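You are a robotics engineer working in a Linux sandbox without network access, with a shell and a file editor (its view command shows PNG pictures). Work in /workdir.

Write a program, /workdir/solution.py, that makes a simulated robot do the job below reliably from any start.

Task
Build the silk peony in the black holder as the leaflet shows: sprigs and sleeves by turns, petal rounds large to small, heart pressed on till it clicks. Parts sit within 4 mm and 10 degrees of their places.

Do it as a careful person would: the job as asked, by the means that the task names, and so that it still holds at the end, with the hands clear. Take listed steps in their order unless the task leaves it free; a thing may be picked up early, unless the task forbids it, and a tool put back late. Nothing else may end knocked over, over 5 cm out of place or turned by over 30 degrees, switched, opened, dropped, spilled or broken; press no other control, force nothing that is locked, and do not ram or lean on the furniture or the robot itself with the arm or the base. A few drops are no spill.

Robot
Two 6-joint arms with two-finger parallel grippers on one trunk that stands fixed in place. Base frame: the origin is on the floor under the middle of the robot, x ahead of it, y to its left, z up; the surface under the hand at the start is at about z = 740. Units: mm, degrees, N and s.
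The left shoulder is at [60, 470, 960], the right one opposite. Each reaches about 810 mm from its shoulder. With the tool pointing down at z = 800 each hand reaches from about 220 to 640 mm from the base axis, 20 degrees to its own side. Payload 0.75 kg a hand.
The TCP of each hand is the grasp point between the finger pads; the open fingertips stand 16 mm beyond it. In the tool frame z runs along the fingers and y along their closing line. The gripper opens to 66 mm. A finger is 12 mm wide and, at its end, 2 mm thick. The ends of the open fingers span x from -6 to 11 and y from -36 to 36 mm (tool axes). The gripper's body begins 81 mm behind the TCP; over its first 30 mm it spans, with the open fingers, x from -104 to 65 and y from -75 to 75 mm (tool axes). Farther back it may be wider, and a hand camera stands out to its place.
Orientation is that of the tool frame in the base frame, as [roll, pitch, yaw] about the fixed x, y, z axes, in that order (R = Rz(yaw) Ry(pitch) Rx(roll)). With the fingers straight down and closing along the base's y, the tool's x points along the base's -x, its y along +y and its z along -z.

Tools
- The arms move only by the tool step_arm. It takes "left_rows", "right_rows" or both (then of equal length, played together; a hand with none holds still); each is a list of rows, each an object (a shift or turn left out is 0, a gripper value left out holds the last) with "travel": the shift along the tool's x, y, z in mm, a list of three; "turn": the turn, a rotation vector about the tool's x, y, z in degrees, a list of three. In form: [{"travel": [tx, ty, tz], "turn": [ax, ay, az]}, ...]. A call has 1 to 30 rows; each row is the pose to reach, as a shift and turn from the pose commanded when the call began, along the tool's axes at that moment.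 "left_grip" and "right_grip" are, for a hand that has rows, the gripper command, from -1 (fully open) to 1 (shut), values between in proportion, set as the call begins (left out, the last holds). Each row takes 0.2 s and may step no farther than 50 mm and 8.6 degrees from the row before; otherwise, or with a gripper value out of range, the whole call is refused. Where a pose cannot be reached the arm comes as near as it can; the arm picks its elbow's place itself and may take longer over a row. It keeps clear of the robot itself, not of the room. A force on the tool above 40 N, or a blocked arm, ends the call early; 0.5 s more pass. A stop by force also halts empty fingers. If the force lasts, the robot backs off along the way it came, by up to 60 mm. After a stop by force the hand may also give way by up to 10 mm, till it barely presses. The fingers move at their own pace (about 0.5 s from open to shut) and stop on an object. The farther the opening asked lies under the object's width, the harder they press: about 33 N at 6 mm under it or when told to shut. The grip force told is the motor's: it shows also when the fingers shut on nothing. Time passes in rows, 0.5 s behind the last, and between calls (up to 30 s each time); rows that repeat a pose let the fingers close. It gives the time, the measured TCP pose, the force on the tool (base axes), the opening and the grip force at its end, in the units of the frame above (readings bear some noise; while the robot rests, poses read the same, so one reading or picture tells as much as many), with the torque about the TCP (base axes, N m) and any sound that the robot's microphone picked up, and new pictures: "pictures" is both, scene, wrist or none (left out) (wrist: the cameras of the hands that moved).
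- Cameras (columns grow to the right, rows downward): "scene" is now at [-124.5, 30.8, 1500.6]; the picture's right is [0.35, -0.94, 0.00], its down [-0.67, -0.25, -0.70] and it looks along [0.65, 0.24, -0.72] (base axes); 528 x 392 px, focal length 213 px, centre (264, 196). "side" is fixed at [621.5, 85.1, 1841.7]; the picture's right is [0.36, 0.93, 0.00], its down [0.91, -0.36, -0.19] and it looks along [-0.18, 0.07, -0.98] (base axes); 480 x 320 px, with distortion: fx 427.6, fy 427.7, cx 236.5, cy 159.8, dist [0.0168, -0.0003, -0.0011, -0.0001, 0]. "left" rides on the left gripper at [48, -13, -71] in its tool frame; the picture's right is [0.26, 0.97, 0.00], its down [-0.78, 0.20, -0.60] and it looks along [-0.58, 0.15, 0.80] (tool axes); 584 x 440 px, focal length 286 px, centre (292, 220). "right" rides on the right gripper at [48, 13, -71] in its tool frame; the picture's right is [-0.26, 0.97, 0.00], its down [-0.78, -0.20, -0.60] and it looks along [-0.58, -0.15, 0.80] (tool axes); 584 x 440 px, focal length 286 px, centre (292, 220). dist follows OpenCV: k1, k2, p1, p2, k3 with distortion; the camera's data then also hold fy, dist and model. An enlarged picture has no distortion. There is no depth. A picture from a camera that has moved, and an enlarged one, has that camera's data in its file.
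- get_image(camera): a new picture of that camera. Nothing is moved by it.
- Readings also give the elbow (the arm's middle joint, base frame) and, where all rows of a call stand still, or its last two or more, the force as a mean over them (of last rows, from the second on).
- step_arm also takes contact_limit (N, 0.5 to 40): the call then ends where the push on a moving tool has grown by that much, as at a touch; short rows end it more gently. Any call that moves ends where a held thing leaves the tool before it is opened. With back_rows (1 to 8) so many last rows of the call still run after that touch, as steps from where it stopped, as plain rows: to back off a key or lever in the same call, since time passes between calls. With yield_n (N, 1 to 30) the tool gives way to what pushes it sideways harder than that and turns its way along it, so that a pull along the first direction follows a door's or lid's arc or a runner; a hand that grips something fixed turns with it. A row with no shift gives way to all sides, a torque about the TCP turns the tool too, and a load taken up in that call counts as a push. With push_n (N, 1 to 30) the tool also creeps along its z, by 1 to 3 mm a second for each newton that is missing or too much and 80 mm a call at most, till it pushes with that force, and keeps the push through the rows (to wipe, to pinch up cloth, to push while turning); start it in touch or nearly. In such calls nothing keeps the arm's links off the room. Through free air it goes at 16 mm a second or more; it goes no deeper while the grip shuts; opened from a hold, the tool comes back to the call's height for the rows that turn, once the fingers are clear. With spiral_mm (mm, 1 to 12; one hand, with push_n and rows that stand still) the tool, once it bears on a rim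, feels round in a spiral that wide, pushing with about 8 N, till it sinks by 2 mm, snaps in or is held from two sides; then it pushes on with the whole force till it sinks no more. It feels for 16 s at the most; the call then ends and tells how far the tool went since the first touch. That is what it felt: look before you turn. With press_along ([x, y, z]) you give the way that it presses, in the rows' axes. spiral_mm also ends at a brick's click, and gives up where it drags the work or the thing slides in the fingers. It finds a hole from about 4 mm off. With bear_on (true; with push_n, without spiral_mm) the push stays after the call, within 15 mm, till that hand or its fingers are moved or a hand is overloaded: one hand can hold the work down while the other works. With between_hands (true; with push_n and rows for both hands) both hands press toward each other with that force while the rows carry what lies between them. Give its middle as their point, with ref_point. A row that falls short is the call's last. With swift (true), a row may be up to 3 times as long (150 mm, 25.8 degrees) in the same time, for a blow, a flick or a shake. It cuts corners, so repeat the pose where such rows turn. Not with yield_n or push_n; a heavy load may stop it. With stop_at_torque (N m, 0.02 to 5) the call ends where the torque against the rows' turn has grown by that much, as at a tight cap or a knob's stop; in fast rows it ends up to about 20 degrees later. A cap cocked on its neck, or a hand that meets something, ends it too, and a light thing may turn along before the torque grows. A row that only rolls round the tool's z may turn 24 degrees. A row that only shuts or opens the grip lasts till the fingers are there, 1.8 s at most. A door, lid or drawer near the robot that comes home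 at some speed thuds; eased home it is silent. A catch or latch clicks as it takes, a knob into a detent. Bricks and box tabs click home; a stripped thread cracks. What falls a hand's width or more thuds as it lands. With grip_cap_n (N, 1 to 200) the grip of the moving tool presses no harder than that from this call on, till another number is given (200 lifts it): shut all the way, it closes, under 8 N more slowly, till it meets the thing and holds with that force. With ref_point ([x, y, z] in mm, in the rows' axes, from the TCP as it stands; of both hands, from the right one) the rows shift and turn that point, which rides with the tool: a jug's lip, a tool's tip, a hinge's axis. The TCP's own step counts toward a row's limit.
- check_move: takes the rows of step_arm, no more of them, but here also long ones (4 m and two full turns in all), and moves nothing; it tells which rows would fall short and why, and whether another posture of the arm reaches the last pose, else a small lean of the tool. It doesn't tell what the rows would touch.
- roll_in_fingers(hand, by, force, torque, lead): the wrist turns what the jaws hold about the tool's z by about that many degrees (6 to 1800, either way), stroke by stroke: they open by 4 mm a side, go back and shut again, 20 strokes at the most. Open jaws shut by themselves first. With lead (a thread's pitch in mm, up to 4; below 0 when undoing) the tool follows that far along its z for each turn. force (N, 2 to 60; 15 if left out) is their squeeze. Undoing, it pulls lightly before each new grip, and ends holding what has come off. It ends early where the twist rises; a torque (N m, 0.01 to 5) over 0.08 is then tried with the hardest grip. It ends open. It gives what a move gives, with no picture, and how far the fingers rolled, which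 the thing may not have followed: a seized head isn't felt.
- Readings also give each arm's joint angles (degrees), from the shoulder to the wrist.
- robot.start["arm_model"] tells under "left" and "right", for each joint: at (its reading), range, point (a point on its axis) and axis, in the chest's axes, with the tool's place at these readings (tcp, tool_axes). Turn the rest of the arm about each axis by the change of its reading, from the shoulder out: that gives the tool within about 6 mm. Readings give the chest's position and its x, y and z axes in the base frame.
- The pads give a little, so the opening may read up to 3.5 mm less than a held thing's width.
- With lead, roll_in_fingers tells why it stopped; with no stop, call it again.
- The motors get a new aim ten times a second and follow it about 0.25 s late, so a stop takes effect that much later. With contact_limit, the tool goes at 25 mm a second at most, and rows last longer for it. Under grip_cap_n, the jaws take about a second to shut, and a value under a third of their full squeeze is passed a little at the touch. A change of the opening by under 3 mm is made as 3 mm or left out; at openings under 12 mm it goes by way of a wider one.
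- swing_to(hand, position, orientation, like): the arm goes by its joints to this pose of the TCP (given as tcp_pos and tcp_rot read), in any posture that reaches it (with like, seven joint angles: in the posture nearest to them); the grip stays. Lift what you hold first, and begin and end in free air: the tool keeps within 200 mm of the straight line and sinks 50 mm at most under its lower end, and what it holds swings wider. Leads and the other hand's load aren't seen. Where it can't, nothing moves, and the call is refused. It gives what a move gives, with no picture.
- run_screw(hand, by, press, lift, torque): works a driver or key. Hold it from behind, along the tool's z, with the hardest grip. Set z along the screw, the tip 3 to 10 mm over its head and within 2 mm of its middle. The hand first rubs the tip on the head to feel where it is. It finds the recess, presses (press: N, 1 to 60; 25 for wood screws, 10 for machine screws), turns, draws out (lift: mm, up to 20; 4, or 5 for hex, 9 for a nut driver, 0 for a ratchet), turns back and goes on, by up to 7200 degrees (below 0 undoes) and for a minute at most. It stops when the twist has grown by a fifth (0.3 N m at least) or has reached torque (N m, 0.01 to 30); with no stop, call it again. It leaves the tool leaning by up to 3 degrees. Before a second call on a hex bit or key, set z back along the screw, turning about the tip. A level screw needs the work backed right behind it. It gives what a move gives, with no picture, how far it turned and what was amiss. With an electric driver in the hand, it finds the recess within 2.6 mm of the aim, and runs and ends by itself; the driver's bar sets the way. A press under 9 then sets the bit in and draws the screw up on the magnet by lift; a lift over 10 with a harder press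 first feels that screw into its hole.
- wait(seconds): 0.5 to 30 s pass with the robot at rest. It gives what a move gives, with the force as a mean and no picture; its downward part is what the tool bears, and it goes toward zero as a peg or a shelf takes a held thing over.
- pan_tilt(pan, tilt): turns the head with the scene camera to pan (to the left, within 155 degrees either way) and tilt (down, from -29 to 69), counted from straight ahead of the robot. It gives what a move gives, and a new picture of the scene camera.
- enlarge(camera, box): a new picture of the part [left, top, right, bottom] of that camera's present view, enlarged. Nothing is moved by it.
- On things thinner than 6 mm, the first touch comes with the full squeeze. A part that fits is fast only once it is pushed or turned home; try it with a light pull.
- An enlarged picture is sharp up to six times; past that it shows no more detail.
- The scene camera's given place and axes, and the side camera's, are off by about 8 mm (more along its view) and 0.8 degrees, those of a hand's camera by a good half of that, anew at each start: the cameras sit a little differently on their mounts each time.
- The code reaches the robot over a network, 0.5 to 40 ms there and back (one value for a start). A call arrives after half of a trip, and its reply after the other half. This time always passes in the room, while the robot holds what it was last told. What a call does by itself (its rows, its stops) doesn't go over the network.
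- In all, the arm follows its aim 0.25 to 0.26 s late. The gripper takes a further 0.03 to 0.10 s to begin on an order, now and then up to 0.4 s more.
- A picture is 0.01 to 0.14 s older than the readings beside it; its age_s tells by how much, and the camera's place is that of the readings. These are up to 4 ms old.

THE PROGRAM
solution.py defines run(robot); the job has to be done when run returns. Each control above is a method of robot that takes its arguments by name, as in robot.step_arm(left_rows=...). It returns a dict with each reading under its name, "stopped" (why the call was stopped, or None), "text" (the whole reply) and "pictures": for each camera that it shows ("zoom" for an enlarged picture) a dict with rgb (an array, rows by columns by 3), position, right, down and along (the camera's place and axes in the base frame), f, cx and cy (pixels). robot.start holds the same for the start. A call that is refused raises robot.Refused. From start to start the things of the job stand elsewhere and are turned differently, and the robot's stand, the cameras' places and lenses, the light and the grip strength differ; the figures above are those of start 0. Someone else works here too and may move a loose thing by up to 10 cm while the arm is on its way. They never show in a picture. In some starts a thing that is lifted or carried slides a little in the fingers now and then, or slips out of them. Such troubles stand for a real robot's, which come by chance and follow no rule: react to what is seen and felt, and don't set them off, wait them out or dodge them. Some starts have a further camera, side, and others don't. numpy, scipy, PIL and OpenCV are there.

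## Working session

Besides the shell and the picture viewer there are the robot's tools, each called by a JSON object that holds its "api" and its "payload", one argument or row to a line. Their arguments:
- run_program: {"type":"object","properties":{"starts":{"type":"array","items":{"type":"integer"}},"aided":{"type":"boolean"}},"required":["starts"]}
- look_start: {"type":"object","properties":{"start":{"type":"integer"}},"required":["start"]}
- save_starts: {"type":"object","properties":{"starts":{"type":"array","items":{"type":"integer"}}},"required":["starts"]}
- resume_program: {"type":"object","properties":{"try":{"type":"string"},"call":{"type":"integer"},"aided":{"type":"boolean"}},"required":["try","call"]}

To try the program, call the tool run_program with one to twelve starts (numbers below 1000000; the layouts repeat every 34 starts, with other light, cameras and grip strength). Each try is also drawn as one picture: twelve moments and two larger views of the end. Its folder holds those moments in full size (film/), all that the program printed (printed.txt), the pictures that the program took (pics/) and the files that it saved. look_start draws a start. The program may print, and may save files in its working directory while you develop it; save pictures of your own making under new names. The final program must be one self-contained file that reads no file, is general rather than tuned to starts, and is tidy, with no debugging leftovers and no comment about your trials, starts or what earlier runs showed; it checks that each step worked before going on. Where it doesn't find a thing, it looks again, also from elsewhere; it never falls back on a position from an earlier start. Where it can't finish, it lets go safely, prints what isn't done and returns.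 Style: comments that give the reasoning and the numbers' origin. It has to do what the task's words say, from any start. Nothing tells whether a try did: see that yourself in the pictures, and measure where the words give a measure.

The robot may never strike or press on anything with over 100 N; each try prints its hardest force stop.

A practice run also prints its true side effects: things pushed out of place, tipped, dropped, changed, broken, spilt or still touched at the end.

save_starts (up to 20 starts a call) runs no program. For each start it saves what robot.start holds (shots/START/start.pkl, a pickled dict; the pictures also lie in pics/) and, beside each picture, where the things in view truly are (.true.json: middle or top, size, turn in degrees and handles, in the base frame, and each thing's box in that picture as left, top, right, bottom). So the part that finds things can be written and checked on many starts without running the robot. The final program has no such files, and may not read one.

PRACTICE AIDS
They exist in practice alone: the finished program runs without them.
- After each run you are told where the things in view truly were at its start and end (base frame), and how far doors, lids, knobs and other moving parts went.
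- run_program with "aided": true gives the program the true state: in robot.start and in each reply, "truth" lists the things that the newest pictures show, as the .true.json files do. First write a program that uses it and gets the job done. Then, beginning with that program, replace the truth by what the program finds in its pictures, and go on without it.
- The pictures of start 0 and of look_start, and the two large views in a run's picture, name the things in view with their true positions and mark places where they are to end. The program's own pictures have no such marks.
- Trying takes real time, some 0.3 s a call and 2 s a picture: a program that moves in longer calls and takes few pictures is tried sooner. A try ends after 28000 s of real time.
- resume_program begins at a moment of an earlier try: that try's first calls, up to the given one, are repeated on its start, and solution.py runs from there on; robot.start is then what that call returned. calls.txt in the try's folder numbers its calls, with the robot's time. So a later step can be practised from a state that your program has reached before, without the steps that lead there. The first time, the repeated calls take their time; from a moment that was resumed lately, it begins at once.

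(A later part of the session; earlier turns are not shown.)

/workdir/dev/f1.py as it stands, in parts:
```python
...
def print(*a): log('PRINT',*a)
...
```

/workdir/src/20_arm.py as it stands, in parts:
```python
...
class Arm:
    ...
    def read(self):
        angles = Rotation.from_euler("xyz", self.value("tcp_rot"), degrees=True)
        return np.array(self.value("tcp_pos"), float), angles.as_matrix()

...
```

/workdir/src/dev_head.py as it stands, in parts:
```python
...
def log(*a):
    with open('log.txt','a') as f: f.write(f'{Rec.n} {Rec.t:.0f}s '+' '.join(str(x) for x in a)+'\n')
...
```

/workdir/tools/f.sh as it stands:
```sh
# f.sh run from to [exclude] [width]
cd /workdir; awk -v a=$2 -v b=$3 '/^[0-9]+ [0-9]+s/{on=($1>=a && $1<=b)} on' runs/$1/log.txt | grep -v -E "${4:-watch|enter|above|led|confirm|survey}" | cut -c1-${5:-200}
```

View /workdir/runs/077_start277/film.png

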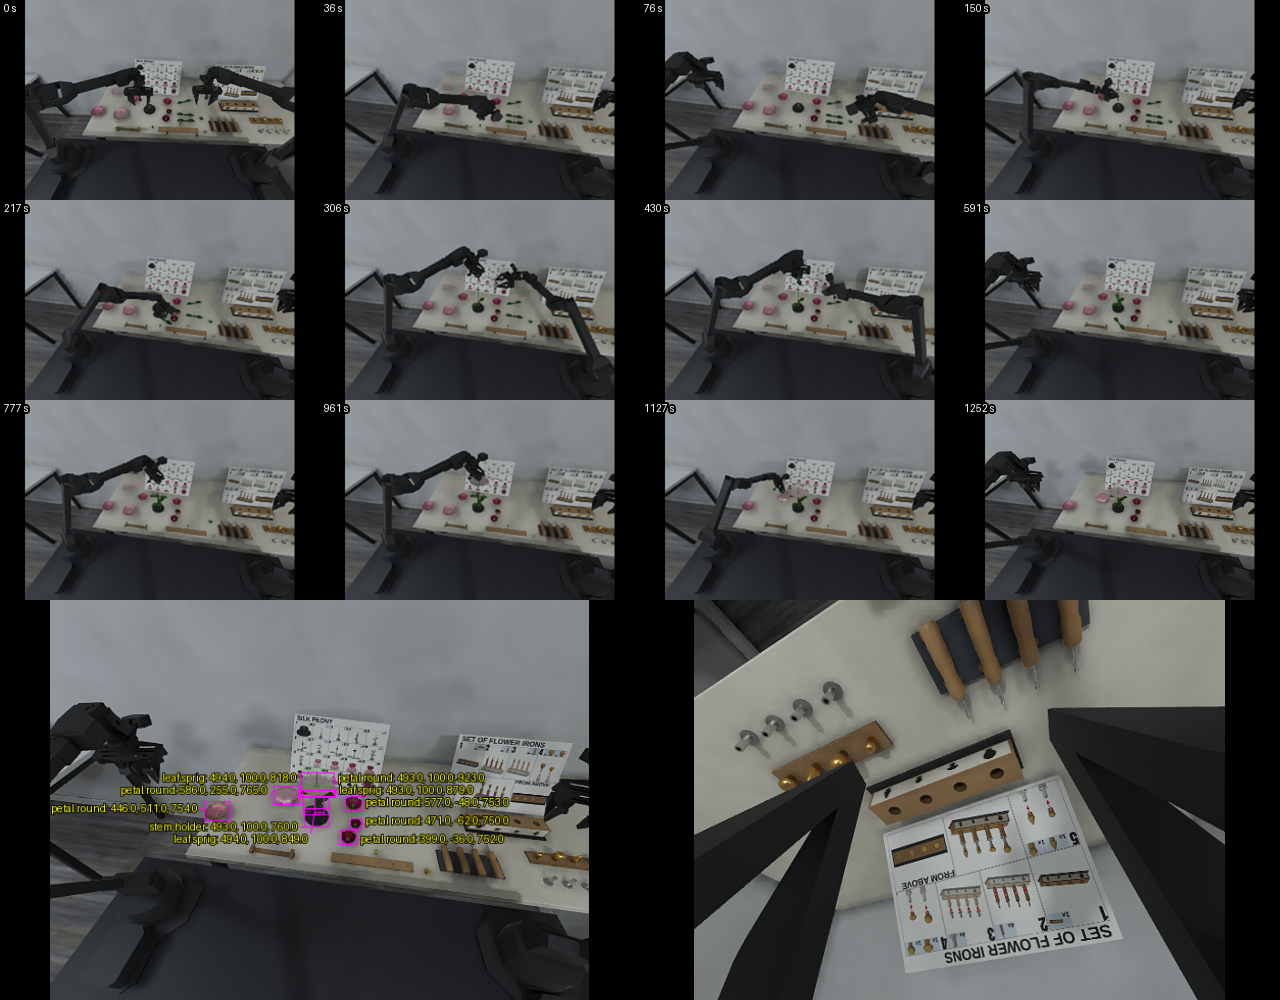

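```bash
cd /workdir; sh tools/f.sh 077_start277 715 746 'watching|enter' 230 | head -40; grep -a -c "" runs/077_start277/log.txt; sed -n 1,269p src/30_survey.py
```

```text
716 995s confirm ('round', 122) 13.0
717 996s travel left [ 13.42   6.24 126.04   4.09  31.25 -13.54] 1
721 1001s inspect 112 mm petal round [426.97 318.88 747.18] [ 2.34  1.08 -0.32] 0.038203455275279886
728 1007s down [-1.34  0.04  0.17] [-0.18 -0.39  0.16] [5.  4.5 5.  5.3 4.6 4.4 4.9]
729 1008s gripped 112 mm petal round 11.9 -22.65615027292098 18 [-0.32 -0.   -0.95] [ 6.32 -0.   18.57]
730 1010s travel left [40.78 35.59 37.74 -1.28 89.46 -0.25] 2
731 1015s HEARD ['heard: thud, thud']
731 1015s SHORT 28 []
731 1015s TROUBLE the left arm stopped short: stopped in row 22 (left hand): the held thing left the tool; the commanded pose is now the measured one
733 1018s travel left [-11.99 -29.51 114.38  -1.17  86.28  -2.04] 1
737 1023s confirm ('calyx', 0) 12.0
738 1023s confirm ('round', 122) 13.0
746 1023s survey [('42 mm petal round', [465.0, -65.0, 747.0]), ('56 mm petal round', [393.0, -38.0, 747.0]), ('98 mm petal round', [446.0, 507.0, 747.0]), ('70 mm petal round', [571.0, -53.0, 747.0]), ('112 mm petal round', [626.
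369
# ------------------------------------------------------------------ the kit
# Sizes in mm, measured on the parts. Every part but the heart has a 5 mm hole through its hub.

CUP_HEIGHT = {122: 13, 112: 23, 98: 28, 84: 29, 70: 27, 56: 23, 42: 19}                 # by the round's width
CUP_RED = {122: 0.06, 112: 0.21, 98: 0.41, 84: 0.67, 70: 1.1, 56: 1.44, 42: 1.2}        # Colours.red near its hub
HUB_HEIGHT = {"round": 7.5, "sprig": 8.5, "sleeve": 22, "calyx": 12, "stamen": 7, "heart": 16, "holder": 40, "stem": 62}
HUB_RADIUS = {"round": 6.5, "sprig": 6.5, "sleeve": 5.5, "calyx": 6.5, "stamen": 6.5, "heart": 6, "stem": 5.5}
TIPPED = 49                                     # degrees by which the calyx leans when it rests on two of its sepals
STEM_REST, TIP = TABLE + 17, TABLE + 246        # heights of the stem on its rest, and of its tip once it stands

# The leaflet's steps, as kind and width, and the height of the topmost hub after each. The stem's thick foot ends at 72 mm.
STEPS = ([("stem", 0)] + [("sprig", 0), ("sleeve", 0)] * 3 + [("calyx", 0)] + [("round", width) for width in CUP_HEIGHT]
         + [("stamen", 0), ("heart", 0)])
SEATS = TABLE + 72 + np.cumsum([0] + [HUB_HEIGHT[kind] for kind, _ in STEPS[1:]])


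class Part:
    """A thing on the table. top is the upper middle of its hub, yaw the direction of its length."""

    def __init__(self, kind, top, yaw=0.0, width=0):
        self.kind, self.top, self.yaw, self.width = kind, np.array(top, float), yaw, width
        self.axis = UP

    def __str__(self):
        return f"{self.width} mm petal round" if self.width else self.kind

    def lying(self):
        return self.axis[2] < 0.7

    def moved(self, spot, swing):
        """The same part on a spot of the table, turned by swing. What lay stays lying, but for the calyx."""
        part = Part(self.kind, spot + UP * HUB_HEIGHT[self.kind], self.yaw + swing, self.width)
        if self.lying() and self.kind != "calyx":
            part.axis = turn([0, 0, swing]) @ self.axis
            part.top = spot + UP * HUB_RADIUS[self.kind] + part.axis * HUB_HEIGHT[self.kind]
        return part

    def distance(self, other):
        """From this part's edge to the other's hub."""
        return min(norm((other.top - middle)[:2]) - radius for middle, radius, _ in self.discs())

    def discs(self):
        """What it takes up, as upright cylinders: middle, radius and height of the top."""
        top = self.top
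        if self.kind == "round":
            return [(top, self.width / 2, top[2] - HUB_HEIGHT["round"] + CUP_HEIGHT[self.width])]
        if self.kind == "sprig":
            return [(top, 6.5, top[2])] + [(top + way * along * heading(self.yaw), radius, top[2] + 3) for way in (-1, 1)
                                          for along, radius in ((11, 3), (17, 6), (26, 12), (38, 16), (50, 13), (62, 7))]
        if self.kind == "holder":
            return [(top, 30, top[2]), (top, 50, TABLE + 14)]
        radius, height = {"sleeve": (5.5, 0), "calyx": (16, 0), "stamen": (11, 9), "heart": (8, 0), "stem": (6, 174)}[self.kind]
        if self.lying():
            return [(top - self.axis * along, radius, top[2] + radius) for along in range(-height, HUB_HEIGHT[self.kind], 4)]
        return [(top, radius, top[2] + height)]


# ------------------------------------------------------------------- colours

class Colours:
    """Logarithmic brightness and colour ratios against the table's own colour, which takes out the light's cast."""

    # Hue (the angle of blue/green over red/green) from, to, and least strength of each material.
    KINDS = {"green": (-155, -116, 0.25), "lime": (-116, -92, 0.17), "gold": (-92, -65, 0.42),
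             "wood": (-65, -35, 0.2), "pink": (-5, 72, 0.045)}

    def __init__(self, rgb, white, blur=1.0):
        level = np.log((cv2.GaussianBlur(rgb.astype(np.float32), (0, 0), blur) + 6) / (white + 6)).astype(np.float32)
        self.light = level[..., 1]
        self.red, self.blue = level[..., 0] - level[..., 1], level[..., 2] - level[..., 1]
        self.hue, self.strength = np.degrees(np.arctan2(self.blue, self.red)), np.hypot(self.red, self.blue)

    def __getitem__(self, kind):
        low, high, strength = self.KINDS[kind]
        return (self.hue > low) & (self.hue < high) & (self.strength > strength)


def disc(radius, inner=-1.0):
    """A disc or ring with soft edges; radii in pixels."""
    span = np.arange(-np.ceil(radius), np.ceil(radius) + 1)
    distance = np.hypot(span[:, None], span)
    return (np.clip(radius + 0.5 - distance, 0, 1) * np.clip(distance + 0.5 - inner, 0, 1)).astype(np.float32)


def mean_over(image, kernel):
    return cv2.filter2D(image.astype(np.float32), -1, kernel / kernel.sum(), borderType=cv2.BORDER_REPLICATE)


def grown(mask, radius):
    return cv2.distanceTransform((~mask).astype(np.uint8), cv2.DIST_L2, 5) <= radius


def peaks(score, least, apart):
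    """Row and column of the local maxima above least, best first."""
    found = []
    cells = np.argwhere((score > least) & (score == ndimage.maximum_filter(score, 3)))
    for cell in sorted(cells, key=lambda c: -score[tuple(c)]):
        if all(norm(cell - other) > apart for other in found):
            found.append(cell)
    return found


def blobs(mask, least):
    """The cells of each connected patch of at least so many, largest first."""
    labels = ndimage.label(mask, np.ones((3, 3)))[0]
    found = [np.column_stack(cells) for cells in ndimage.value_indices(labels, ignore_value=0).values()]
    return sorted((cells for cells in found if len(cells) >= least), key=len, reverse=True)


class Chart:
    """A level plane as a grid, rows along x and columns along y, on which pictures are seen from straight above."""

    def __init__(self, low, high, z, step=1.0):
        self.low, self.step = at_height(low, z), step
        x, y = np.meshgrid(np.arange(low[0], high[0], step), np.arange(low[1], high[1], step), indexing="ij")
        self.points, self.shape = np.stack([x, y, np.full(x.shape, z)], -1), x.shape

    def point(self, cell):
        return self.low + self.step * np.r_[cell, 0]

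    def cell(self, points):
        return (np.asarray(points)[..., :2] - self.low[:2]) / self.step

    def index(self, points):
        return tuple(np.moveaxis(np.clip(np.rint(self.cell(points)), 0, np.array(self.shape) - 1).astype(int), -1, 0))

    def draw(self, views):
        """The pictures, which share one eye, blended; and where there is any."""
        total, weights = np.zeros(self.shape + (3,), np.float32), np.zeros(self.shape, np.float32)
        for view in views:
            pixel = view.pixel(self.points).astype(np.float32)
            weight = np.clip(np.minimum(pixel, view.size - 1 - pixel).min(-1), 0, 30) * view.clear(pixel)
            total += cv2.remap(view.rgb.astype(np.float32), pixel, None, cv2.INTER_LINEAR) * weight[..., None]
            weights += weight
        return total / np.maximum(weights, 1e-6)[..., None], weights > 0

    def outline(self, points, eye=None):
        """Mask of the convex outline of points in space, as it appears from eye, or from straight above."""
        if eye is not None:
            points = eye + (points - eye) * (self.low[2] - eye[2]) / np.minimum(points[:, 2:] - eye[2], -10)
        corners = cv2.convexHull(np.rint(self.cell(points)[:, ::-1] * 16).astype(np.int32))
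        return cv2.fillConvexPoly(np.zeros(self.shape, np.uint8), corners, 1, shift=4) > 0


def circle(middle, radius, count=24):
    angles = np.arange(count) * 2 * np.pi / count
    return middle + radius * np.column_stack([np.cos(angles), np.sin(angles), np.zeros(count)])


def cylinder(middle, radius, low, high):
    return np.r_[circle(at_height(middle, low), radius), circle(at_height(middle, high), radius)]


# -------------------------------------------------------------------- survey

class Survey:
    """The parts that the pictures of one eye show, found by colour and shape on a 1 mm chart of the table."""

    def __init__(self, views, white, flower=None):
        self.chart = chart = Chart((190, -570), (890, 680), TABLE + 7)
        self.eye = views[0].place
        rgb, self.seen = chart.draw(views)
        self.colours = colours = Colours(rgb, white)
        if flower is not None:
            self.seen &= ~chart.outline(flower, self.eye)
        # The leaflets show flowers too. They, and the wall, are bright and bluer than the table.
        paper = self.seen & (colours.blue - colours.red > 0.075) & (colours.strength < 0.25) & (colours.light > -0.45)
        self.paper = np.zeros(chart.shape, bool)
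        for cells in blobs(~grown(~paper, 1), 5000):
            self.paper[tuple(cells.T)] = True
        self.paper = ndimage.binary_fill_holes(~grown(~grown(self.paper, 25), 22))
        self.open = self.seen & ~self.paper
        self.green = colours["green"] & self.open
        self.parts = []
        for find in (self.find_rounds, self.find_holder, self.find_sprigs, self.find_stem, self.find_small):
            self.parts += find()

    def point(self, cell, z):
        """The point at height z that appears in this cell."""
        way = self.chart.point(cell) - self.eye
        return self.eye + way * (z - self.eye[2]) / way[2]

    def hides(self, part):
        """Whether a part that was not found would be out of sight, or partly so, where it last stood."""
        outline = self.chart.outline(cylinder(part.top, 20, TABLE, part.top[2]), self.eye)
        found = any(other.kind == part.kind and norm(other.top - part.top) < 25 for other in self.parts)
        return not found and not self.seen[outline].all()

    def find_rounds(self):
        """Pale green hubs in pink. The width is taken across the line of sight, where the cup's height does not add."""
        colours, chart, rounds = self.colours, self.chart, []
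        around = mean_over(colours["pink"], disc(18, 12))
        score = mean_over(colours["lime"] | colours["green"], disc(6.5)) * (around > 0.6) * self.open
        for cell in peaks(score, 0.3, 25):
            top = self.point(cell, TABLE + HUB_HEIGHT["round"])
            pink = np.median(colours.red[chart.index(circle(top, 16))])
            away = azimuth_of(top - self.eye)
            cup = ndimage.label(~grown(~grown(colours.red > min(0.5 * pink, 0.45), 2), 2))[0]
            cells = np.argwhere(cup == np.bincount(cup[chart.index(circle(top, 16))], minlength=2)[1:].argmax() + 1) - cell
            along, across = cells @ heading(away)[:2], cells @ heading(away + 90)[:2]
            across = across[abs(along - 10) < 16]
            if len(across):
                width = 2 * min(-across.min(), across.max()) if abs(across.min() + across.max()) > 20 else np.ptp(across)
                width = min(CUP_RED, key=lambda w: abs(w + 2 - width) / 10 + abs(np.log((abs(pink) + 0.1) / (CUP_RED[w] + 0.1))) / 0.2)
                rounds.append(Part("round", top, width=width))
        return rounds

    def find_holder(self):
        """The brass ring in black."""
        colours = self.colours
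        black = (colours.light < -0.8) & (colours.strength < 0.25)
        score = mean_over(colours["gold"], disc(11.5, 6)) * (mean_over(black, disc(28, 16)) > 0.7) * self.open
        return [Part("holder", self.point(cell, TABLE + 40)) for cell in peaks(score, 0.25, 50)[:1]]

    def find_sprigs(self):
        """Two leaves, about 60 by 30 mm each, that stand out from what is round them."""
        shape = np.zeros((161, 161), np.uint8)
        for column in (42, 118):
            cv2.ellipse(shape, (column, 80), (29, 13), 0, 0, 360, 1, -1)
        kernel = shape / shape.sum()
        band = grown(shape > 0, 11) & ~grown(shape > 0, 5)
        kernel = (kernel - 0.7 * band / band.sum()).astype(np.float32)
        yaws = np.arange(0, 180, 4.0)
        kernels = [ndimage.rotate(kernel, yaw - 90, reshape=False, order=1) for yaw in yaws]
        scores = np.array([cv2.filter2D(self.green.astype(np.float32), -1, turned) for turned in kernels])
        sprigs = []
        for row, column in peaks(scores.max(0), 0.62, 24):
            best = scores[:, row, column].argmax()
            if (np.pad(self.green, 80)[row:row + 161, column:column + 161] * kernels[best]).sum() > 0.6:    # leaves not yet taken
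                sprigs.append(Part("sprig", self.point((row, column), TABLE + 7) + 1.5 * UP, yaws[best]))
                for middle, radius, top in sprigs[-1].discs():
                    self.green &= ~self.chart.outline(cylinder(middle, radius + 4, TABLE, top), self.eye)
        return sprigs

    def find_stem(self):
        """The one long green thing. Its thick foot counts as its hub."""
        thin = self.open & (self.colours.red < -0.1) & (self.colours.blue < -0.1) & grown(self.green, 12)
        for cells in blobs(grown(thin, 4), 1500):
            way = np.linalg.svd(cells - cells.mean(0), full_matrices=False)[2][0]
            along = cells @ way
            if np.ptp(along) > 170 and (cells @ [way[1], -way[0]]).std() < 7:
                if along.mean() < (along.min() + along.max()) / 2:
                    way, along = -way, -along
                end = self.point(cells.mean(0) + way * (along.max() - 4 - along.mean()), STEM_REST)
                stem = Part("stem", end - np.r_[way, 0] * HUB_HEIGHT["stem"])
                stem.axis = -np.r_[way, 0]
                for middle, radius, top in stem.discs():
                    self.green &= ~self.chart.outline(cylinder(middle, radius + 3, top - 12, top), self.eye)
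                return [stem]
        return []

    def find_small(self):
        colours, found = self.colours, []
        free = self.open & ~grown(colours["pink"] & (colours.strength > 0.15), 3)
        for part in self.parts:
            if part.kind in ("round", "holder"):
                free &= ~self.chart.outline(cylinder(part.top, 16, TABLE, part.top[2]), self.eye)
        for kind, mask in (("stamen", colours["gold"]), ("heart", colours["lime"] & (colours.strength > 0.4))):
            score = mean_over(mask & free, disc(9))
            for cell in peaks(score, 0.35, 30)[:1]:
                found.append(Part(kind, at_height(self.point(cell, TABLE + 10), TABLE + HUB_HEIGHT[kind])))
                self.green &= ~self.chart.outline(circle(self.chart.point(cell), 10))
        for cells in blobs(~grown(~(self.green & free), 1), 70):
            kind = "calyx" if np.linalg.svd(cells - cells.mean(0), compute_uv=False)[1] / np.sqrt(len(cells)) > 4.6 else "sleeve"
            height = HUB_HEIGHT[kind]
            found.append(Part(kind, at_height(self.point(cells.mean(0), TABLE + height / 2), TABLE + height)))
        return found
```

```bash
cd /workdir; cat > /tmp/drops.py <<'E'
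import glob,re
n=0
for f in sorted(glob.glob('/workdir/runs/*/log.txt')):
    L=open(f,errors='ignore').read().split('\n')
    if not any('calibrated' in l for l in L) : continue
    n+=1; last=''
    for i,l in enumerate(L):
        if 's gripped' in l: last=l; k=i
        if 'TROUBLE' in l and ('left the tool' in l or 'did not stay' in l):
            fin=[x for x in L if 'PRINT' in x or 'DONE' in x]
            print(f[14:27],l.split()[0],'dt',int(l.split()[1][:-1])-int(last.split()[1][:-1]),' '.join(last.split()[3:5]),re.findall(r'row \d+ \(\w+',l),[x.split()[2] for x in L[k+1:i]][-3:],'|',fin[-1].split(' ',3)[3][:70] if fin else '')
print(n)
E
python3 /tmp/drops.py
```

```text
029_start1/lo 129 dt 2 42 mm [] [] | 
031_start21/l 212 dt 1 calyx 0.0 [] [] | 
051_start106/ 927 dt 1 84 mm [] [] | The peony is built, and its heart has clicked home.
055_start143/ 135 dt 2 56 mm ['row 4 (left'] [] | The peony is built, and its heart has clicked home.
056_start183/ 942 dt 7 70 mm ['row 23 (left'] ['travel', 'HEARD', 'SHORT'] | Not finished: the sleeve is not in sight. Still to go on: sleeve, spri
058_start164/ 694 dt 39 calyx 0.8 ['row 1 (left'] ['down', 'down', 'SHORT'] | The peony is built, and its heart has clicked home.
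058_start165/ 657 dt 38 calyx 11.5 ['row 4 (left'] ['inspect', 'down', 'SHORT'] | Not finished: the stamen cannot be reached. Still to go on: stamen, he
058_start169/ 811 dt 34 112 mm ['row 2 (left'] ['sight', 'travel', 'SHORT'] | The peony is built, and its heart has clicked home.
058_start172/ 615 dt 2 calyx 12.0 ['row 4 (left'] ['SHORT'] | The peony is built, and its heart has clicked home.
058_start172/ 809 dt 3 98 mm ['row 6 (left'] ['SHORT'] | The peony is built, and its heart has clicked home.
058_start173/ 672 dt 2 calyx 9.6 ['row 4 (right'] ['SHORT'] | The peony is built, and its heart has clicked home.
058_start175/ 990 dt 2 84 mm ['row 4 (left'] ['SHORT'] | The peony is built, and its heart has clicked home.
064_start260/ 626 dt 4 calyx 11.5 ['row 5 (right'] ['travel', 'SHORT'] | The peony is built, and its heart has clicked home.
077_start250/ 670 dt 5 122 mm ['row 8 (left'] ['travel', 'HEARD', 'SHORT'] | The peony is built, and its heart has clicked home.
077_start277/ 731 dt 7 112 mm ['row 22 (left'] ['travel', 'HEARD', 'SHORT'] | Not finished: the 112 mm petal round was not gripped. Still to go on: 
126
```

```bash
cd /workdir; for r in 247:385:440 273:375:400 275:388:412 257:592:617; do IFS=: read a b c <<< "$r"; echo == $a; sh tools/f.sh 077_start$a $b $c 'travel|survey' 170; done 2>&1 | head -90
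```

```text
== 247
404 567s above 13 [0.49 0.47 0.14]
405 568s enter [-0.41  1.28 -0.59] [12.5, -6.7, 3.8]
406 568s enter [-1.41  1.56  0.01] [16.3, -9.6, 6.9]
407 569s enter [-0.15  0.5  -0.01] [15.3, -9.1, 7.5]
408 570s enter [-0.6  -0.57  0.09] [15.3, -8.7, 8.4]
409 570s enter [-0.31 -0.81 -0.02] [13.9, -8.6, 9.1]
410 572s TROUBLE the sleeve did not go in
415 578s confirm ('sleeve', 0) 14.5
416 578s confirm ('sprig', 0) 15.0
428 586s watch [(10, 205), (90, 230)]
430 591s watching [-1.08 -0.26  0.25] True
433 598s watching [-0.6  -2.62  5.81] True
434 598s sight sleeve mouth [0.43 0.01 0.5 ] 0.02 end [ 1.33 -1.28 -1.92] 0.14
== 273
391 569s above 13 [-0.46 -0.18 -1.28]
392 570s enter [-0.74  0.09 -1.58] [1.9, -0.3, 0.5]
393 571s enter [-1.42  1.15 -1.56] [8.0, -3.9, 4.7]
394 572s enter [-1.25  1.53 -0.25] [11.0, -8.6, 9.0]
395 572s enter [-0.3   0.79  0.05] [10.6, -8.9, 8.8]
396 573s enter [0.09 0.61 0.06] [10.5, -8.2, 11.3]
397 574s enter [0.53 0.2  0.07] [9.5, -7.8, 12.0]
398 575s TROUBLE the sleeve did not go in
== 275
404 597s above 11 [-0.23 -0.17 -0.55]
405 598s enter [-0.35 -0.04 -0.76] [-3.9, 3.5, -0.8]
406 598s enter [-1.56  1.41 -0.72] [4.0, -4.0, 5.1]
407 599s enter [-2.06  1.6  -0.38] [9.5, -8.2, 10.6]
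408 600s enter [-0.94  0.28 -0.13] [8.3, -7.1, 11.8]
409 601s enter [-0.09 -0.05 -0.06] [9.3, -7.0, 15.2]
410 601s enter [-0.87  0.45 -0.31] [8.2, -8.2, 15.9]
411 603s TROUBLE the sleeve did not go in
== 257
594 828s watch [(60, 205), (110, 205)]
596 834s watching [-1.07 -1.24  3.97] True
599 838s watching [ 0.63 -1.29  0.93] True
600 838s sight sleeve mouth [ 0.26  0.83 -0.03] 0.08 end [ 1.94 -0.68  0.02] 0.02
610 852s above 3 [ 0.08 -0.17 -0.2 ]
611 853s enter [-0.41  0.56 -0.2 ] [-3.3, 2.4, 4.5]
612 854s enter [-1.45  1.05 -0.22] [1.4, -0.7, 6.9]
613 854s enter [-2.23  2.2  -0.14] [4.0, -2.6, 11.0]
614 855s enter [-0.54  1.76 -0.16] [7.7, -5.5, 13.3]
615 856s enter [-0.1   0.56 -0.07] [7.8, -5.3, 14.6]
616 858s TROUBLE the sleeve did not go in
```

```bash
cd /workdir; for r in 250:912:990 257:135:148 257:1060:1110 257:1150:1184 272:69:100; do IFS=: read a b c <<< "$r"; echo == $a; sh tools/f.sh 077_start$a $b $c 'travel|enter|confirm' 230; done 2>&1 | head -90
```

```text
== 250
913 1211s inspect 70 mm petal round [541.79 194.02 745.31] [ 0.79 -0.98 -2.19] 0.05717215385820846
921 1219s down [-2.72  1.08 -2.44] [-0.52 -0.74  0.26] [ 0.4  2.7  4.2  3.6  4.4  6.2  7.1 12.1]
922 1220s gripped 70 mm petal round 12.3 60.24229224714644 -25 [ 0.42 -0.   -0.91] [ 0.55  0.   20.53]
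928 1233s watch [(55, 260), (110, 205)]
930 1240s watching [-1.57  0.04  0.51] True
933 1245s watching [-0.63  0.73  3.77] True
934 1245s TROUBLE the underside of the 70 mm petal round is not in sight
949 1258s survey [('42 mm petal round', [480.0, 24.0, 748.0]), ('56 mm petal round', [386.0, 21.0, 748.0]), ('stamen', [358.0, -165.0, 747.0]), ('heart', [309.0, -136.0, 756.0]), ('holder', [429.0, 150.0, 780.0])] 1
953 1268s watch [(60, 260), (110, 205)]
955 1274s watching [-1.1  -0.81  2.53] True
958 1280s watching [ 0.81  0.42 -0.16] True
959 1280s TROUBLE the underside of the 70 mm petal round is not in sight
974 1292s survey [('42 mm petal round', [480.0, 24.0, 748.0]), ('56 mm petal round', [386.0, 21.0, 748.0]), ('stamen', [358.0, -165.0, 747.0]), ('heart', [309.0, -136.0, 756.0]), ('holder', [429.0, 150.0, 780.0])] 1
981 1304s down [ 0.35  0.1  -0.22] [-0.17 -0.46 -0.1 ] [3.3 2.9 4.1 3.  3.6 4. ]
982 1305s opened 21 21.0
988 1314s inspect 70 mm petal round [508.91 257.11 747.09] [ 3.91 -0.89 -0.41] 0.25627512990824425
== 257
139 200s down [ 0.23 -1.34 -0.49] [-0.73 -1.    0.01] [-4.8  0.7  3.4  4.4  4.1  3.9]
141 201s look 
142 203s blocked 70 mm petal round
142 203s relocate 70 mm petal round left [566.94  30.75 747.5 ] [532.  168.  747.5] -25.907787676718392
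147 213s TROUBLE the 70 mm petal round is not where it was, or stands on its head
== 257
1060 1450s sight 42 mm petal round mouth [-0.13 -0.04 -0.31] 0.12 end [ 1.39 -1.28  0.16] 0.09
1071 1464s above 4 [-0.24 -0.2  -2.16]
1074 1466s led 5.376306362143492 [ 0.31 -0.41  5.53]
1075 1467s opened 46 46.0
1078 1472s TROUBLE the stamen cannot be reached
1092 1476s survey [('heart', [362.0, -76.0, 756.0]), ('holder', [411.0, 142.0, 780.0]), ('stamen', [496.0, 195.0, 747.0])] 2
1097 1489s outline stamen [496.63 193.59 747.23] [0.04 0.05 1.  ] 0.17619138427631525
1097 1489s inspect stamen [496.63 193.59 747.23] [ 0.63 -1.41  0.23] 0.17619138427631525
1104 1495s down [ 0.26 -0.14  0.45] [-0.    0.18  0.09] [3.1 4.5 5.2 4.7 4.7 4.8 5.6]
1105 1497s gripped stamen 19.8 -137.24102152385132 43 [-0.68 -0.   -0.73] [11.86 -0.   22.54]
1110 1505s watch [(45, 205), (100, 205)]
== 257
1151 1562s watch [(60, 205), (100, 205)]
1153 1568s watching [ 0.17 -1.74  2.11] True
1156 1572s watching [-1.14 -0.71 -0.26] True
1157 1572s sight heart mouth [-0.59  0.07 -0.12] 0.37 end [ 0.94 -0.79 -0.72] 0.01
1177 1589s above 13 [-0.36 -0.88 -0.26]
1183 1594s TROUBLE the heart did not go in
== 272
69 98s survey [('56 mm petal round', [381.0, 42.0, 748.0]), ('112 mm petal round', [406.0, 345.0, 748.0]), ('98 mm petal round', [367.0, 506.0, 748.0]), ('42 mm petal round', [597.0, 141.0, 748.0]), ('122 mm petal round', [675.0, 
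69 98s survey [('42 mm petal round', [598.0, 141.0, 747.0]), ('56 mm petal round', [382.0, 42.0, 747.0]), ('112 mm petal round', [409.0, 346.0, 747.0]), ('98 mm petal round', [370.0, 507.0, 747.0]), ('122 mm petal round', [678.0, 
69 98s calibrated 0.10599196949644352 [40, 64, 22] [-1.58 -0.33 -0.45  4.06  0.37 -1.2   1.26  3.16 -1.07 -0.33  0.56  0.09  2.62  2.1  -4.93  0.29  0.13  0.23  0.48 -0.29 -0.22 -0.53 -2.24  0.01 -1.06 -1.12 -0.39 -0.08  0.51  0.0
 -1.61 -6.05  4.64  0.16 -0.6   0.21]
69 98s blocked 42 mm petal round
69 98s relocate 42 mm petal round left [598.2  141.05 747.5 ] [586.  249.  747.5] -16.433398757759505
74 121s inspect 42 mm petal round [598.43 141.96 747.5 ] [0.22 0.91 0.  ] 0
80 128s down [-0.22 -0.52  0.18] [0.28 0.31 0.06] [3.  2.5 2.6 3.2 4.2 4.4]
81 131s gripped 42 mm petal round 0.0 -31.433398757759505 18 [-0.31  0.   -0.95] [ 8.83 -0.   20.95]
81 131s TROUBLE the 42 mm petal round was not gripped
95 141s survey [('42 mm petal round', [576.0, 93.0, 747.0]), ('56 mm petal round', [382.0, 42.0, 747.0]), ('112 mm petal round', [409.0, 346.0, 747.0]), ('98 mm petal round', [370.0, 507.0, 747.0]), ('122 mm petal round', [678.0, 
95 141s blocked 42 mm petal round
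95 141s relocate 42 mm petal round left [575.54  92.94 747.5 ] [586.  249.  747.5] -21.181232161562512
100 153s inspect 42 mm petal round [576.86  93.72 748.08] [1.32 0.78 0.58] 0.0703905178054747
```

```bash
cd /workdir; cat src/35_close.py src/40_calibrate.py; grep -n "log(\|dump(" src/[0-9]*.py | grep -v "^\S*\s*log(\|^\S*\s*dump(" | cut -c1-200
```

```text
# ------------------------------------------------------------ close pictures

def summit(score, cell, span):
    """The middle of the peak at cell, to a fraction of a cell."""
    near = score[cell[0] - span:cell[0] + span + 1, cell[1] - span:cell[1] + span + 1]
    return np.array(cell) - span + ndimage.center_of_mass(np.maximum(near - 0.9 * near.max(), 0))


def match_hole(view, white, part, window, middle):
    """Pixel of a dark spot in a ring of the part's colour, within window mm of middle; None if there is none.

    The picture is drawn onto the hub's level face, where the hole is round again."""
    step = 0.25 if window < 15 else 0.4
    chart = Chart(middle - window - 18, middle + window + 18, middle[2], step)
    rgb, seen = chart.draw([view])
    colours = Colours(rgb, white, 0.3 / step)
    hole, rim = (6, 10.5) if part.kind == "holder" else (2.5, 5.2)
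    ring = disc(rim / step, (hole + 0.5) / step)
    dark = mean_over(colours.light, disc((hole - 0.2) / step))
    score = mean_over(colours.light, ring) - dark
    red, blue = mean_over(colours.red, ring), mean_over(colours.blue, ring)
    if part.kind == "round":
        cup = mean_over(colours.red, disc(17 / step, 12 / step))
        fits = (blue < -0.08) & (red < cup - 0.04)
        if view.place[2] > middle[2] + 30:      # from above the cup lies all round it, and its colour tells the rounds apart
            fits &= abs(np.log((abs(cup) + 0.2) / (CUP_RED[part.width] + 0.2))) < 0.3
    elif part.kind in ("holder", "stamen"):
        fits = (blue < (-0.3 if part.kind == "stamen" else -0.12)) & (red > 0)      # glare pales the brass
    else:
        fits = (blue < -0.2) & (red < (0.05 if part.kind == "heart" else -0.15))
    # An edge or a shadow is dark on one side only; a hole is darker than every side of its ring.
    smooth, reach = cv2.GaussianBlur(colours.light, (0, 0), 0.7 / step), (hole + rim) / 2 / step
    least = np.min([ndimage.shift(smooth, way[:2], order=0, mode="nearest") for way in circle(0, reach, 8)], 0) - dark
    fits &= (least > 0.08) & ~grown(~seen, rim / step) & (norm(chart.points - middle) < window)
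    if not fits.any():
        return None
    cell = np.unravel_index(np.where(fits, score + least, 0).argmax(), chart.shape)
    return view.pixel(chart.point(summit(score, cell, int(1.5 / step))))


def find_hole(view, white, part, window):
    """Pixel of the hole in the top of a standing part; None unless the view looks well down on it."""
    if view.shows(part.top) and unit(part.top - view.place)[2] < -0.6:
        return match_hole(view, white, part, window, part.top)
    return None


# The ends that are found by their outline: radius at each height, counted from the end.
ENDS = {"wire": ((1.1, 0), (2.1, -2.5), (2.1, -4)), "stem": ((4.5, 0), (5.5, 2), (5.5, 8)),
        "stamen": ((6.5, 0), (6.5, 5)), "heart": ((6, 0), (6, 6))}


def find_end(view, white, kind, end, window):
    """Pixel of such an end, which is upright: its outline must be filled with its colour, and have none round it."""
    step, sight, length = 0.1, end - view.place, abs(ENDS[kind][-1][1])
    span, across = np.arange(-window - 10, window + 10, step), unit(np.cross(sight, UP))
    points = end + span[:, None, None] * UP + span[:, None] * across
    colours = Colours(cv2.remap(view.rgb, view.pixel(points).astype(np.float32), None, cv2.INTER_LINEAR), white, 1.5)
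    if kind in ("stamen", "heart"):
        tint = (colours["gold"] | colours["lime"]) & (colours.strength > 0.4)
    else:
        tint = np.clip(np.minimum(-colours.red, -colours.blue) / 0.15, 0, 1)
    squash = np.array([1, sight[2] / norm(sight[:2])])      # how a level circle appears on this upright plane
    outline = np.concatenate([circle(0, radius)[:, :2] * squash + [0, height] for radius, height in ENDS[kind]])
    rod = cv2.fillConvexPoly(np.zeros((161, 161), np.uint8), cv2.convexHull(np.rint(80 + outline / step).astype(np.int32)), 1) > 0
    near = abs(np.arange(-80, 81) * step)[:, None] < length
    score = mean_over(tint, np.float32(rod & near)) - mean_over(tint, np.float32(grown(rod, 1.5 / step) & ~rod & near))
    cell = np.unravel_index(np.where(norm(points - end) < window, score, 0).argmax(), score.shape)
    if score[cell] < 0.35:
        return None
    return view.pixel(end + (span[0] + step * summit(score, cell, 5)) @ np.array([UP, across]))


def triangulate(views, pixels):
    """The point that the views show in these pixels, and how far it is from the farthest of their rays."""
    places, rays = np.array([view.place for view in views]), np.array([view.ray(pixel) for view, pixel in zip(views, pixels)])
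    across = np.eye(3) - np.einsum("ki,kj->kij", rays, rays)
    point = np.linalg.solve(across.sum(0), np.einsum("kij,kj->i", across, places))
    return point, norm(np.einsum("kij,kj->ki", across, point - places)).max()


# Outlines of the small parts: radius at each height.
PROFILE = {"sleeve": ((5.5, 0), (5.5, 22)), "stem": ((4.5, 0), (5.5, 2), (5.5, 60), (4.5, 62)), "stamen": ((6.5, 0), (11.2, 14.5), (10.4, 15.8)),
           "heart": ((6, 0), (8.2, 11), (8.2, 13.4), (5.8, 15.6), (3, 16.6), (0, 17)), "calyx": ((6.5, 0), (15.5, 9.5), (6.5, 12))}


def fit_outline(views, white, part):
    """Top and axis of a small part, however it lies, from its outline in several views; and the mean miss in mm."""
    shape = np.concatenate([circle(UP * (height - HUB_HEIGHT[part.kind] / 2), radius) for radius, height in PROFILE[part.kind]])
    middle, ways, reaches, centres = part.top - part.axis * HUB_HEIGHT[part.kind] / 2, circle(0, 1)[:, :2], [], []
    for view in views:
        colours, scale = Colours(view.rgb, white, 1.5), view.focal / view.depth(middle)
        mask = {"stamen": colours["gold"], "heart": colours["lime"] & (colours.strength > 0.4)}.get(part.kind, colours["green"])
        if part.kind == "stamen" and mask.any():        # without its paler reflection in varnished wood
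            mask &= colours.strength > 0.53 * np.percentile(colours.strength[mask], 90)
        mask = ~grown(~grown(mask, 0.7 * scale), 0.7 * scale)
        if part.kind == "stem":         # without its wire
            mask &= grown(~grown(~mask, 3.5 * scale), 5 * scale)
        patches = [cells[:, ::-1] for cells in blobs(mask, 50 * scale ** 2)]
        if not patches:
            return None, None, np.inf
        pixels = min(patches, key=lambda pixels: norm(pixels.mean(0) - view.pixel(middle)))
        reaches.append((pixels @ ways.T).max(0))
        centres.append(pixels.mean(0))
    middle = triangulate(views, centres)[0]

    def misses(values):             # place, turn, and the arm's play of some 2 mm between the first view and the last
        points, play = values[:3] + shape @ turn([*values[3:5], 0]).T, values[5:]
        return np.concatenate([((view.pixel(points + play * (view is views[0])) @ ways.T).max(0) - reach) * view.depth(middle) / view.focal
                               for view, reach in zip(views, reaches)] + [0.3 * play])

    fits = [least_squares(misses, np.r_[middle, start[:2], 0, 0, 0], loss="soft_l1", f_scale=0.4, x_scale=[1, 1, 1, 5, 5, 1, 1, 1], ftol=1e-3)
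            for start in [np.ones(2), np.array([178, 1]), *circle(0, 90, 6)]]
    best = min(fits, key=lambda fit: fit.cost)
    axis = turn([*best.x[3:5], 0])[:, 2]
    if part.kind in ("sleeve", "stem") and axis @ (part.axis + 0.1 * UP) < 0:       # their ends are alike
        axis = -axis
    return best.x[:3] + axis * HUB_HEIGHT[part.kind] / 2, axis, abs(best.fun).mean()


# --------------------------------------------------------------- calibration

FINGER_CORNERS = np.array([[8.7, -32.8, 15.2], [8.7, 32.8, 15.2]])     # the open pads' corners nearest the camera


def find_fingers(arm, views):
    """The fingers are what is dark in all pictures. Gives their mask and the pixels of their tips' corners."""
    bright = np.sort([view.rgb[..., 1] for view in views], 0)[-2].astype(np.float32)
    limit = 0.25 * np.median(bright[:100]) + 0.75 * np.percentile(bright, 12)
    labels = ndimage.label(bright < 1.3 * limit)[0]
    nominal = View(arm.robot.start["pictures"][arm.side], *arm.mount)
    covered, corners = np.zeros(bright.shape, bool), []
    for corner in FINGER_CORNERS:
        cells = np.argwhere(np.isin(labels, labels[-60:, :120] if corner[1] < 0 else labels[-60:, -120:]) & (labels > 0))
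        covered[tuple(cells.T)] = True
        way = unit(nominal.pixel(corner + [1, -np.sign(corner[1]), 1]) - nominal.pixel(corner))
        cells = cells[norm(cells[:, ::-1] - nominal.pixel(corner)) < 70]
        rough = cells[(cells[:, ::-1] @ way).argmax(), ::-1]
        # Eight times enlarged, the outline at half brightness gives the corner to a fraction of a pixel.
        patch = cv2.resize(cv2.getRectSubPix(bright, (13, 13), rough.astype(float).tolist()), None, fx=8, fy=8, interpolation=cv2.INTER_CUBIC)
        inside = (np.argwhere(patch < np.percentile(patch, (8, 70)).mean())[:, ::-1] - 51.5) / 8
        corners.append(rough + inside[inside @ way > (inside @ way).max() - 0.3].mean(0) + 0.6 * way)
    return grown(covered, 3), np.array(corners)


def adjust(arms, scene, parts, sightings):
    """Bundle adjustment of both arms' errors, the scene camera's and the hubs' places to all sightings of the hubs."""
    # How far off each may be: joint offsets, foot and hand camera of each arm, scene camera, hubs.
    spread = np.r_[np.tile(np.repeat([3, 3, 5, 0.7, 6, 0.6], 3), 2), np.repeat([8, 0.8], 3),
                   np.ravel([[30, 30, 0.1 if part.kind in ("round", "holder") else 6] for part in parts])]
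    guess = np.r_[np.zeros(42), np.ravel([part.top for part in parts])]
    columns = [[np.array(column) for column in zip(*seen)] for seen in sightings]

    def misses(values):
        tops, out = values[42:].reshape(-1, 3), []
        for number, (arm, (which, pixels, focal, joints)) in enumerate(zip(arms + [None], columns)):
            if arm:
                errors = values[18 * number:18 * number + 18]
                place, axes = arm.camera(joints, errors)
                hand = View(arm.robot.start["pictures"][arm.side], *arm.camera_on_hand(errors))
                out.append((hand.pixel(FINGER_CORNERS) - arm.corners).ravel() * 2)
            else:
                place, axes = scene[0] + values[36:39], (turn(values[39:42]) @ scene[1])[None]
            local = ((tops[which] - place)[:, None] @ axes)[:, 0]
            out.append((focal[:, None] * local[:, :2] / local[:, 2:] - pixels).ravel() * 2)     # good to half a pixel
        return np.concatenate(out)

    def fit(start, damped):         # a sighting may be false, so large misses count for less
        return least_squares(lambda values: np.r_[(values - guess) / spread, damped(misses(values))], start, x_scale=spread, ftol=1e-4).x

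    values = fit(fit(np.r_[arms[0].errors, arms[1].errors, guess[36:]], lambda miss: miss / (1 + miss ** 2) ** 0.25), np.arcsinh)
    return values, np.median(abs(misses(values))) / 2


def study_poses(arm, marks, count):
    """Joint angles, as unlike each other as can be, that point the camera at the marks from well above the things."""
    found, sight = [], arm.mount[1] @ unit([0, -0.25, 1])
    for mark, swing, tilt, cant, distance in itertools.product(marks, (-70, -35, 0, 35, 70), (-20, -5, 10), (-18, 0, 18), (210, 330)):
        axes = lean(azimuth_of(mark - SHOULDER[arm.side]) + swing, tilt) @ turn([cant, 0, 0])
        tcp = mark - axes @ (sight * distance + arm.mount[0])
        joints, hull = arm.solve(tcp, axes), tcp + np.r_[BODY, [PAD]] @ axes.T
        if (joints is not None and 30 < joints[2] < 140 and abs(joints[3]) < 70 and joints[4] > 25 and (axes @ sight)[2] < -0.8
                and hull[:, 0].max() < 570 and hull[:, 2].min() > TABLE + 85 and tcp[0] > 260):
            found.append(joints)
    found = np.array(found)
    scaled, chosen = found / found.std(0), [0]
    while len(chosen) < count:
        chosen.append(norm(scaled[:, None] - scaled[chosen]).min(1).argmax())
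    rest, tour = list(found[chosen]), [arm.joints()]
    while rest:
        tour.append(rest.pop(norm(np.array(rest) - tour[-1]).argmin()))
    return tour[1:]


def table_colour(views):
    """Most of the middle of the table is bare."""
    drawn = [Chart((340, -250), (640, 450), TABLE, 8).draw([view]) for view in views]
    return np.median(np.concatenate([rgb[seen] for rgb, seen in drawn]), 0)


src/30_survey.py:68:        level = np.log((cv2.GaussianBlur(rgb.astype(np.float32), (0, 0), blur) + 6) / (white + 6)).astype(np.float32)
src/30_survey.py:204:                width = min(CUP_RED, key=lambda w: abs(w + 2 - width) / 10 + abs(np.log((abs(pink) + 0.1) / (CUP_RED[w] + 0.1))) / 0.2)
src/35_close.py:26:            fits &= abs(np.log((abs(cup) + 0.2) / (CUP_RED[part.width] + 0.2))) < 0.3
src/80_flower.py:102:            if not any(blocked(part) and not log("blocked", part) and self.unblock(part) for part in parts):
```

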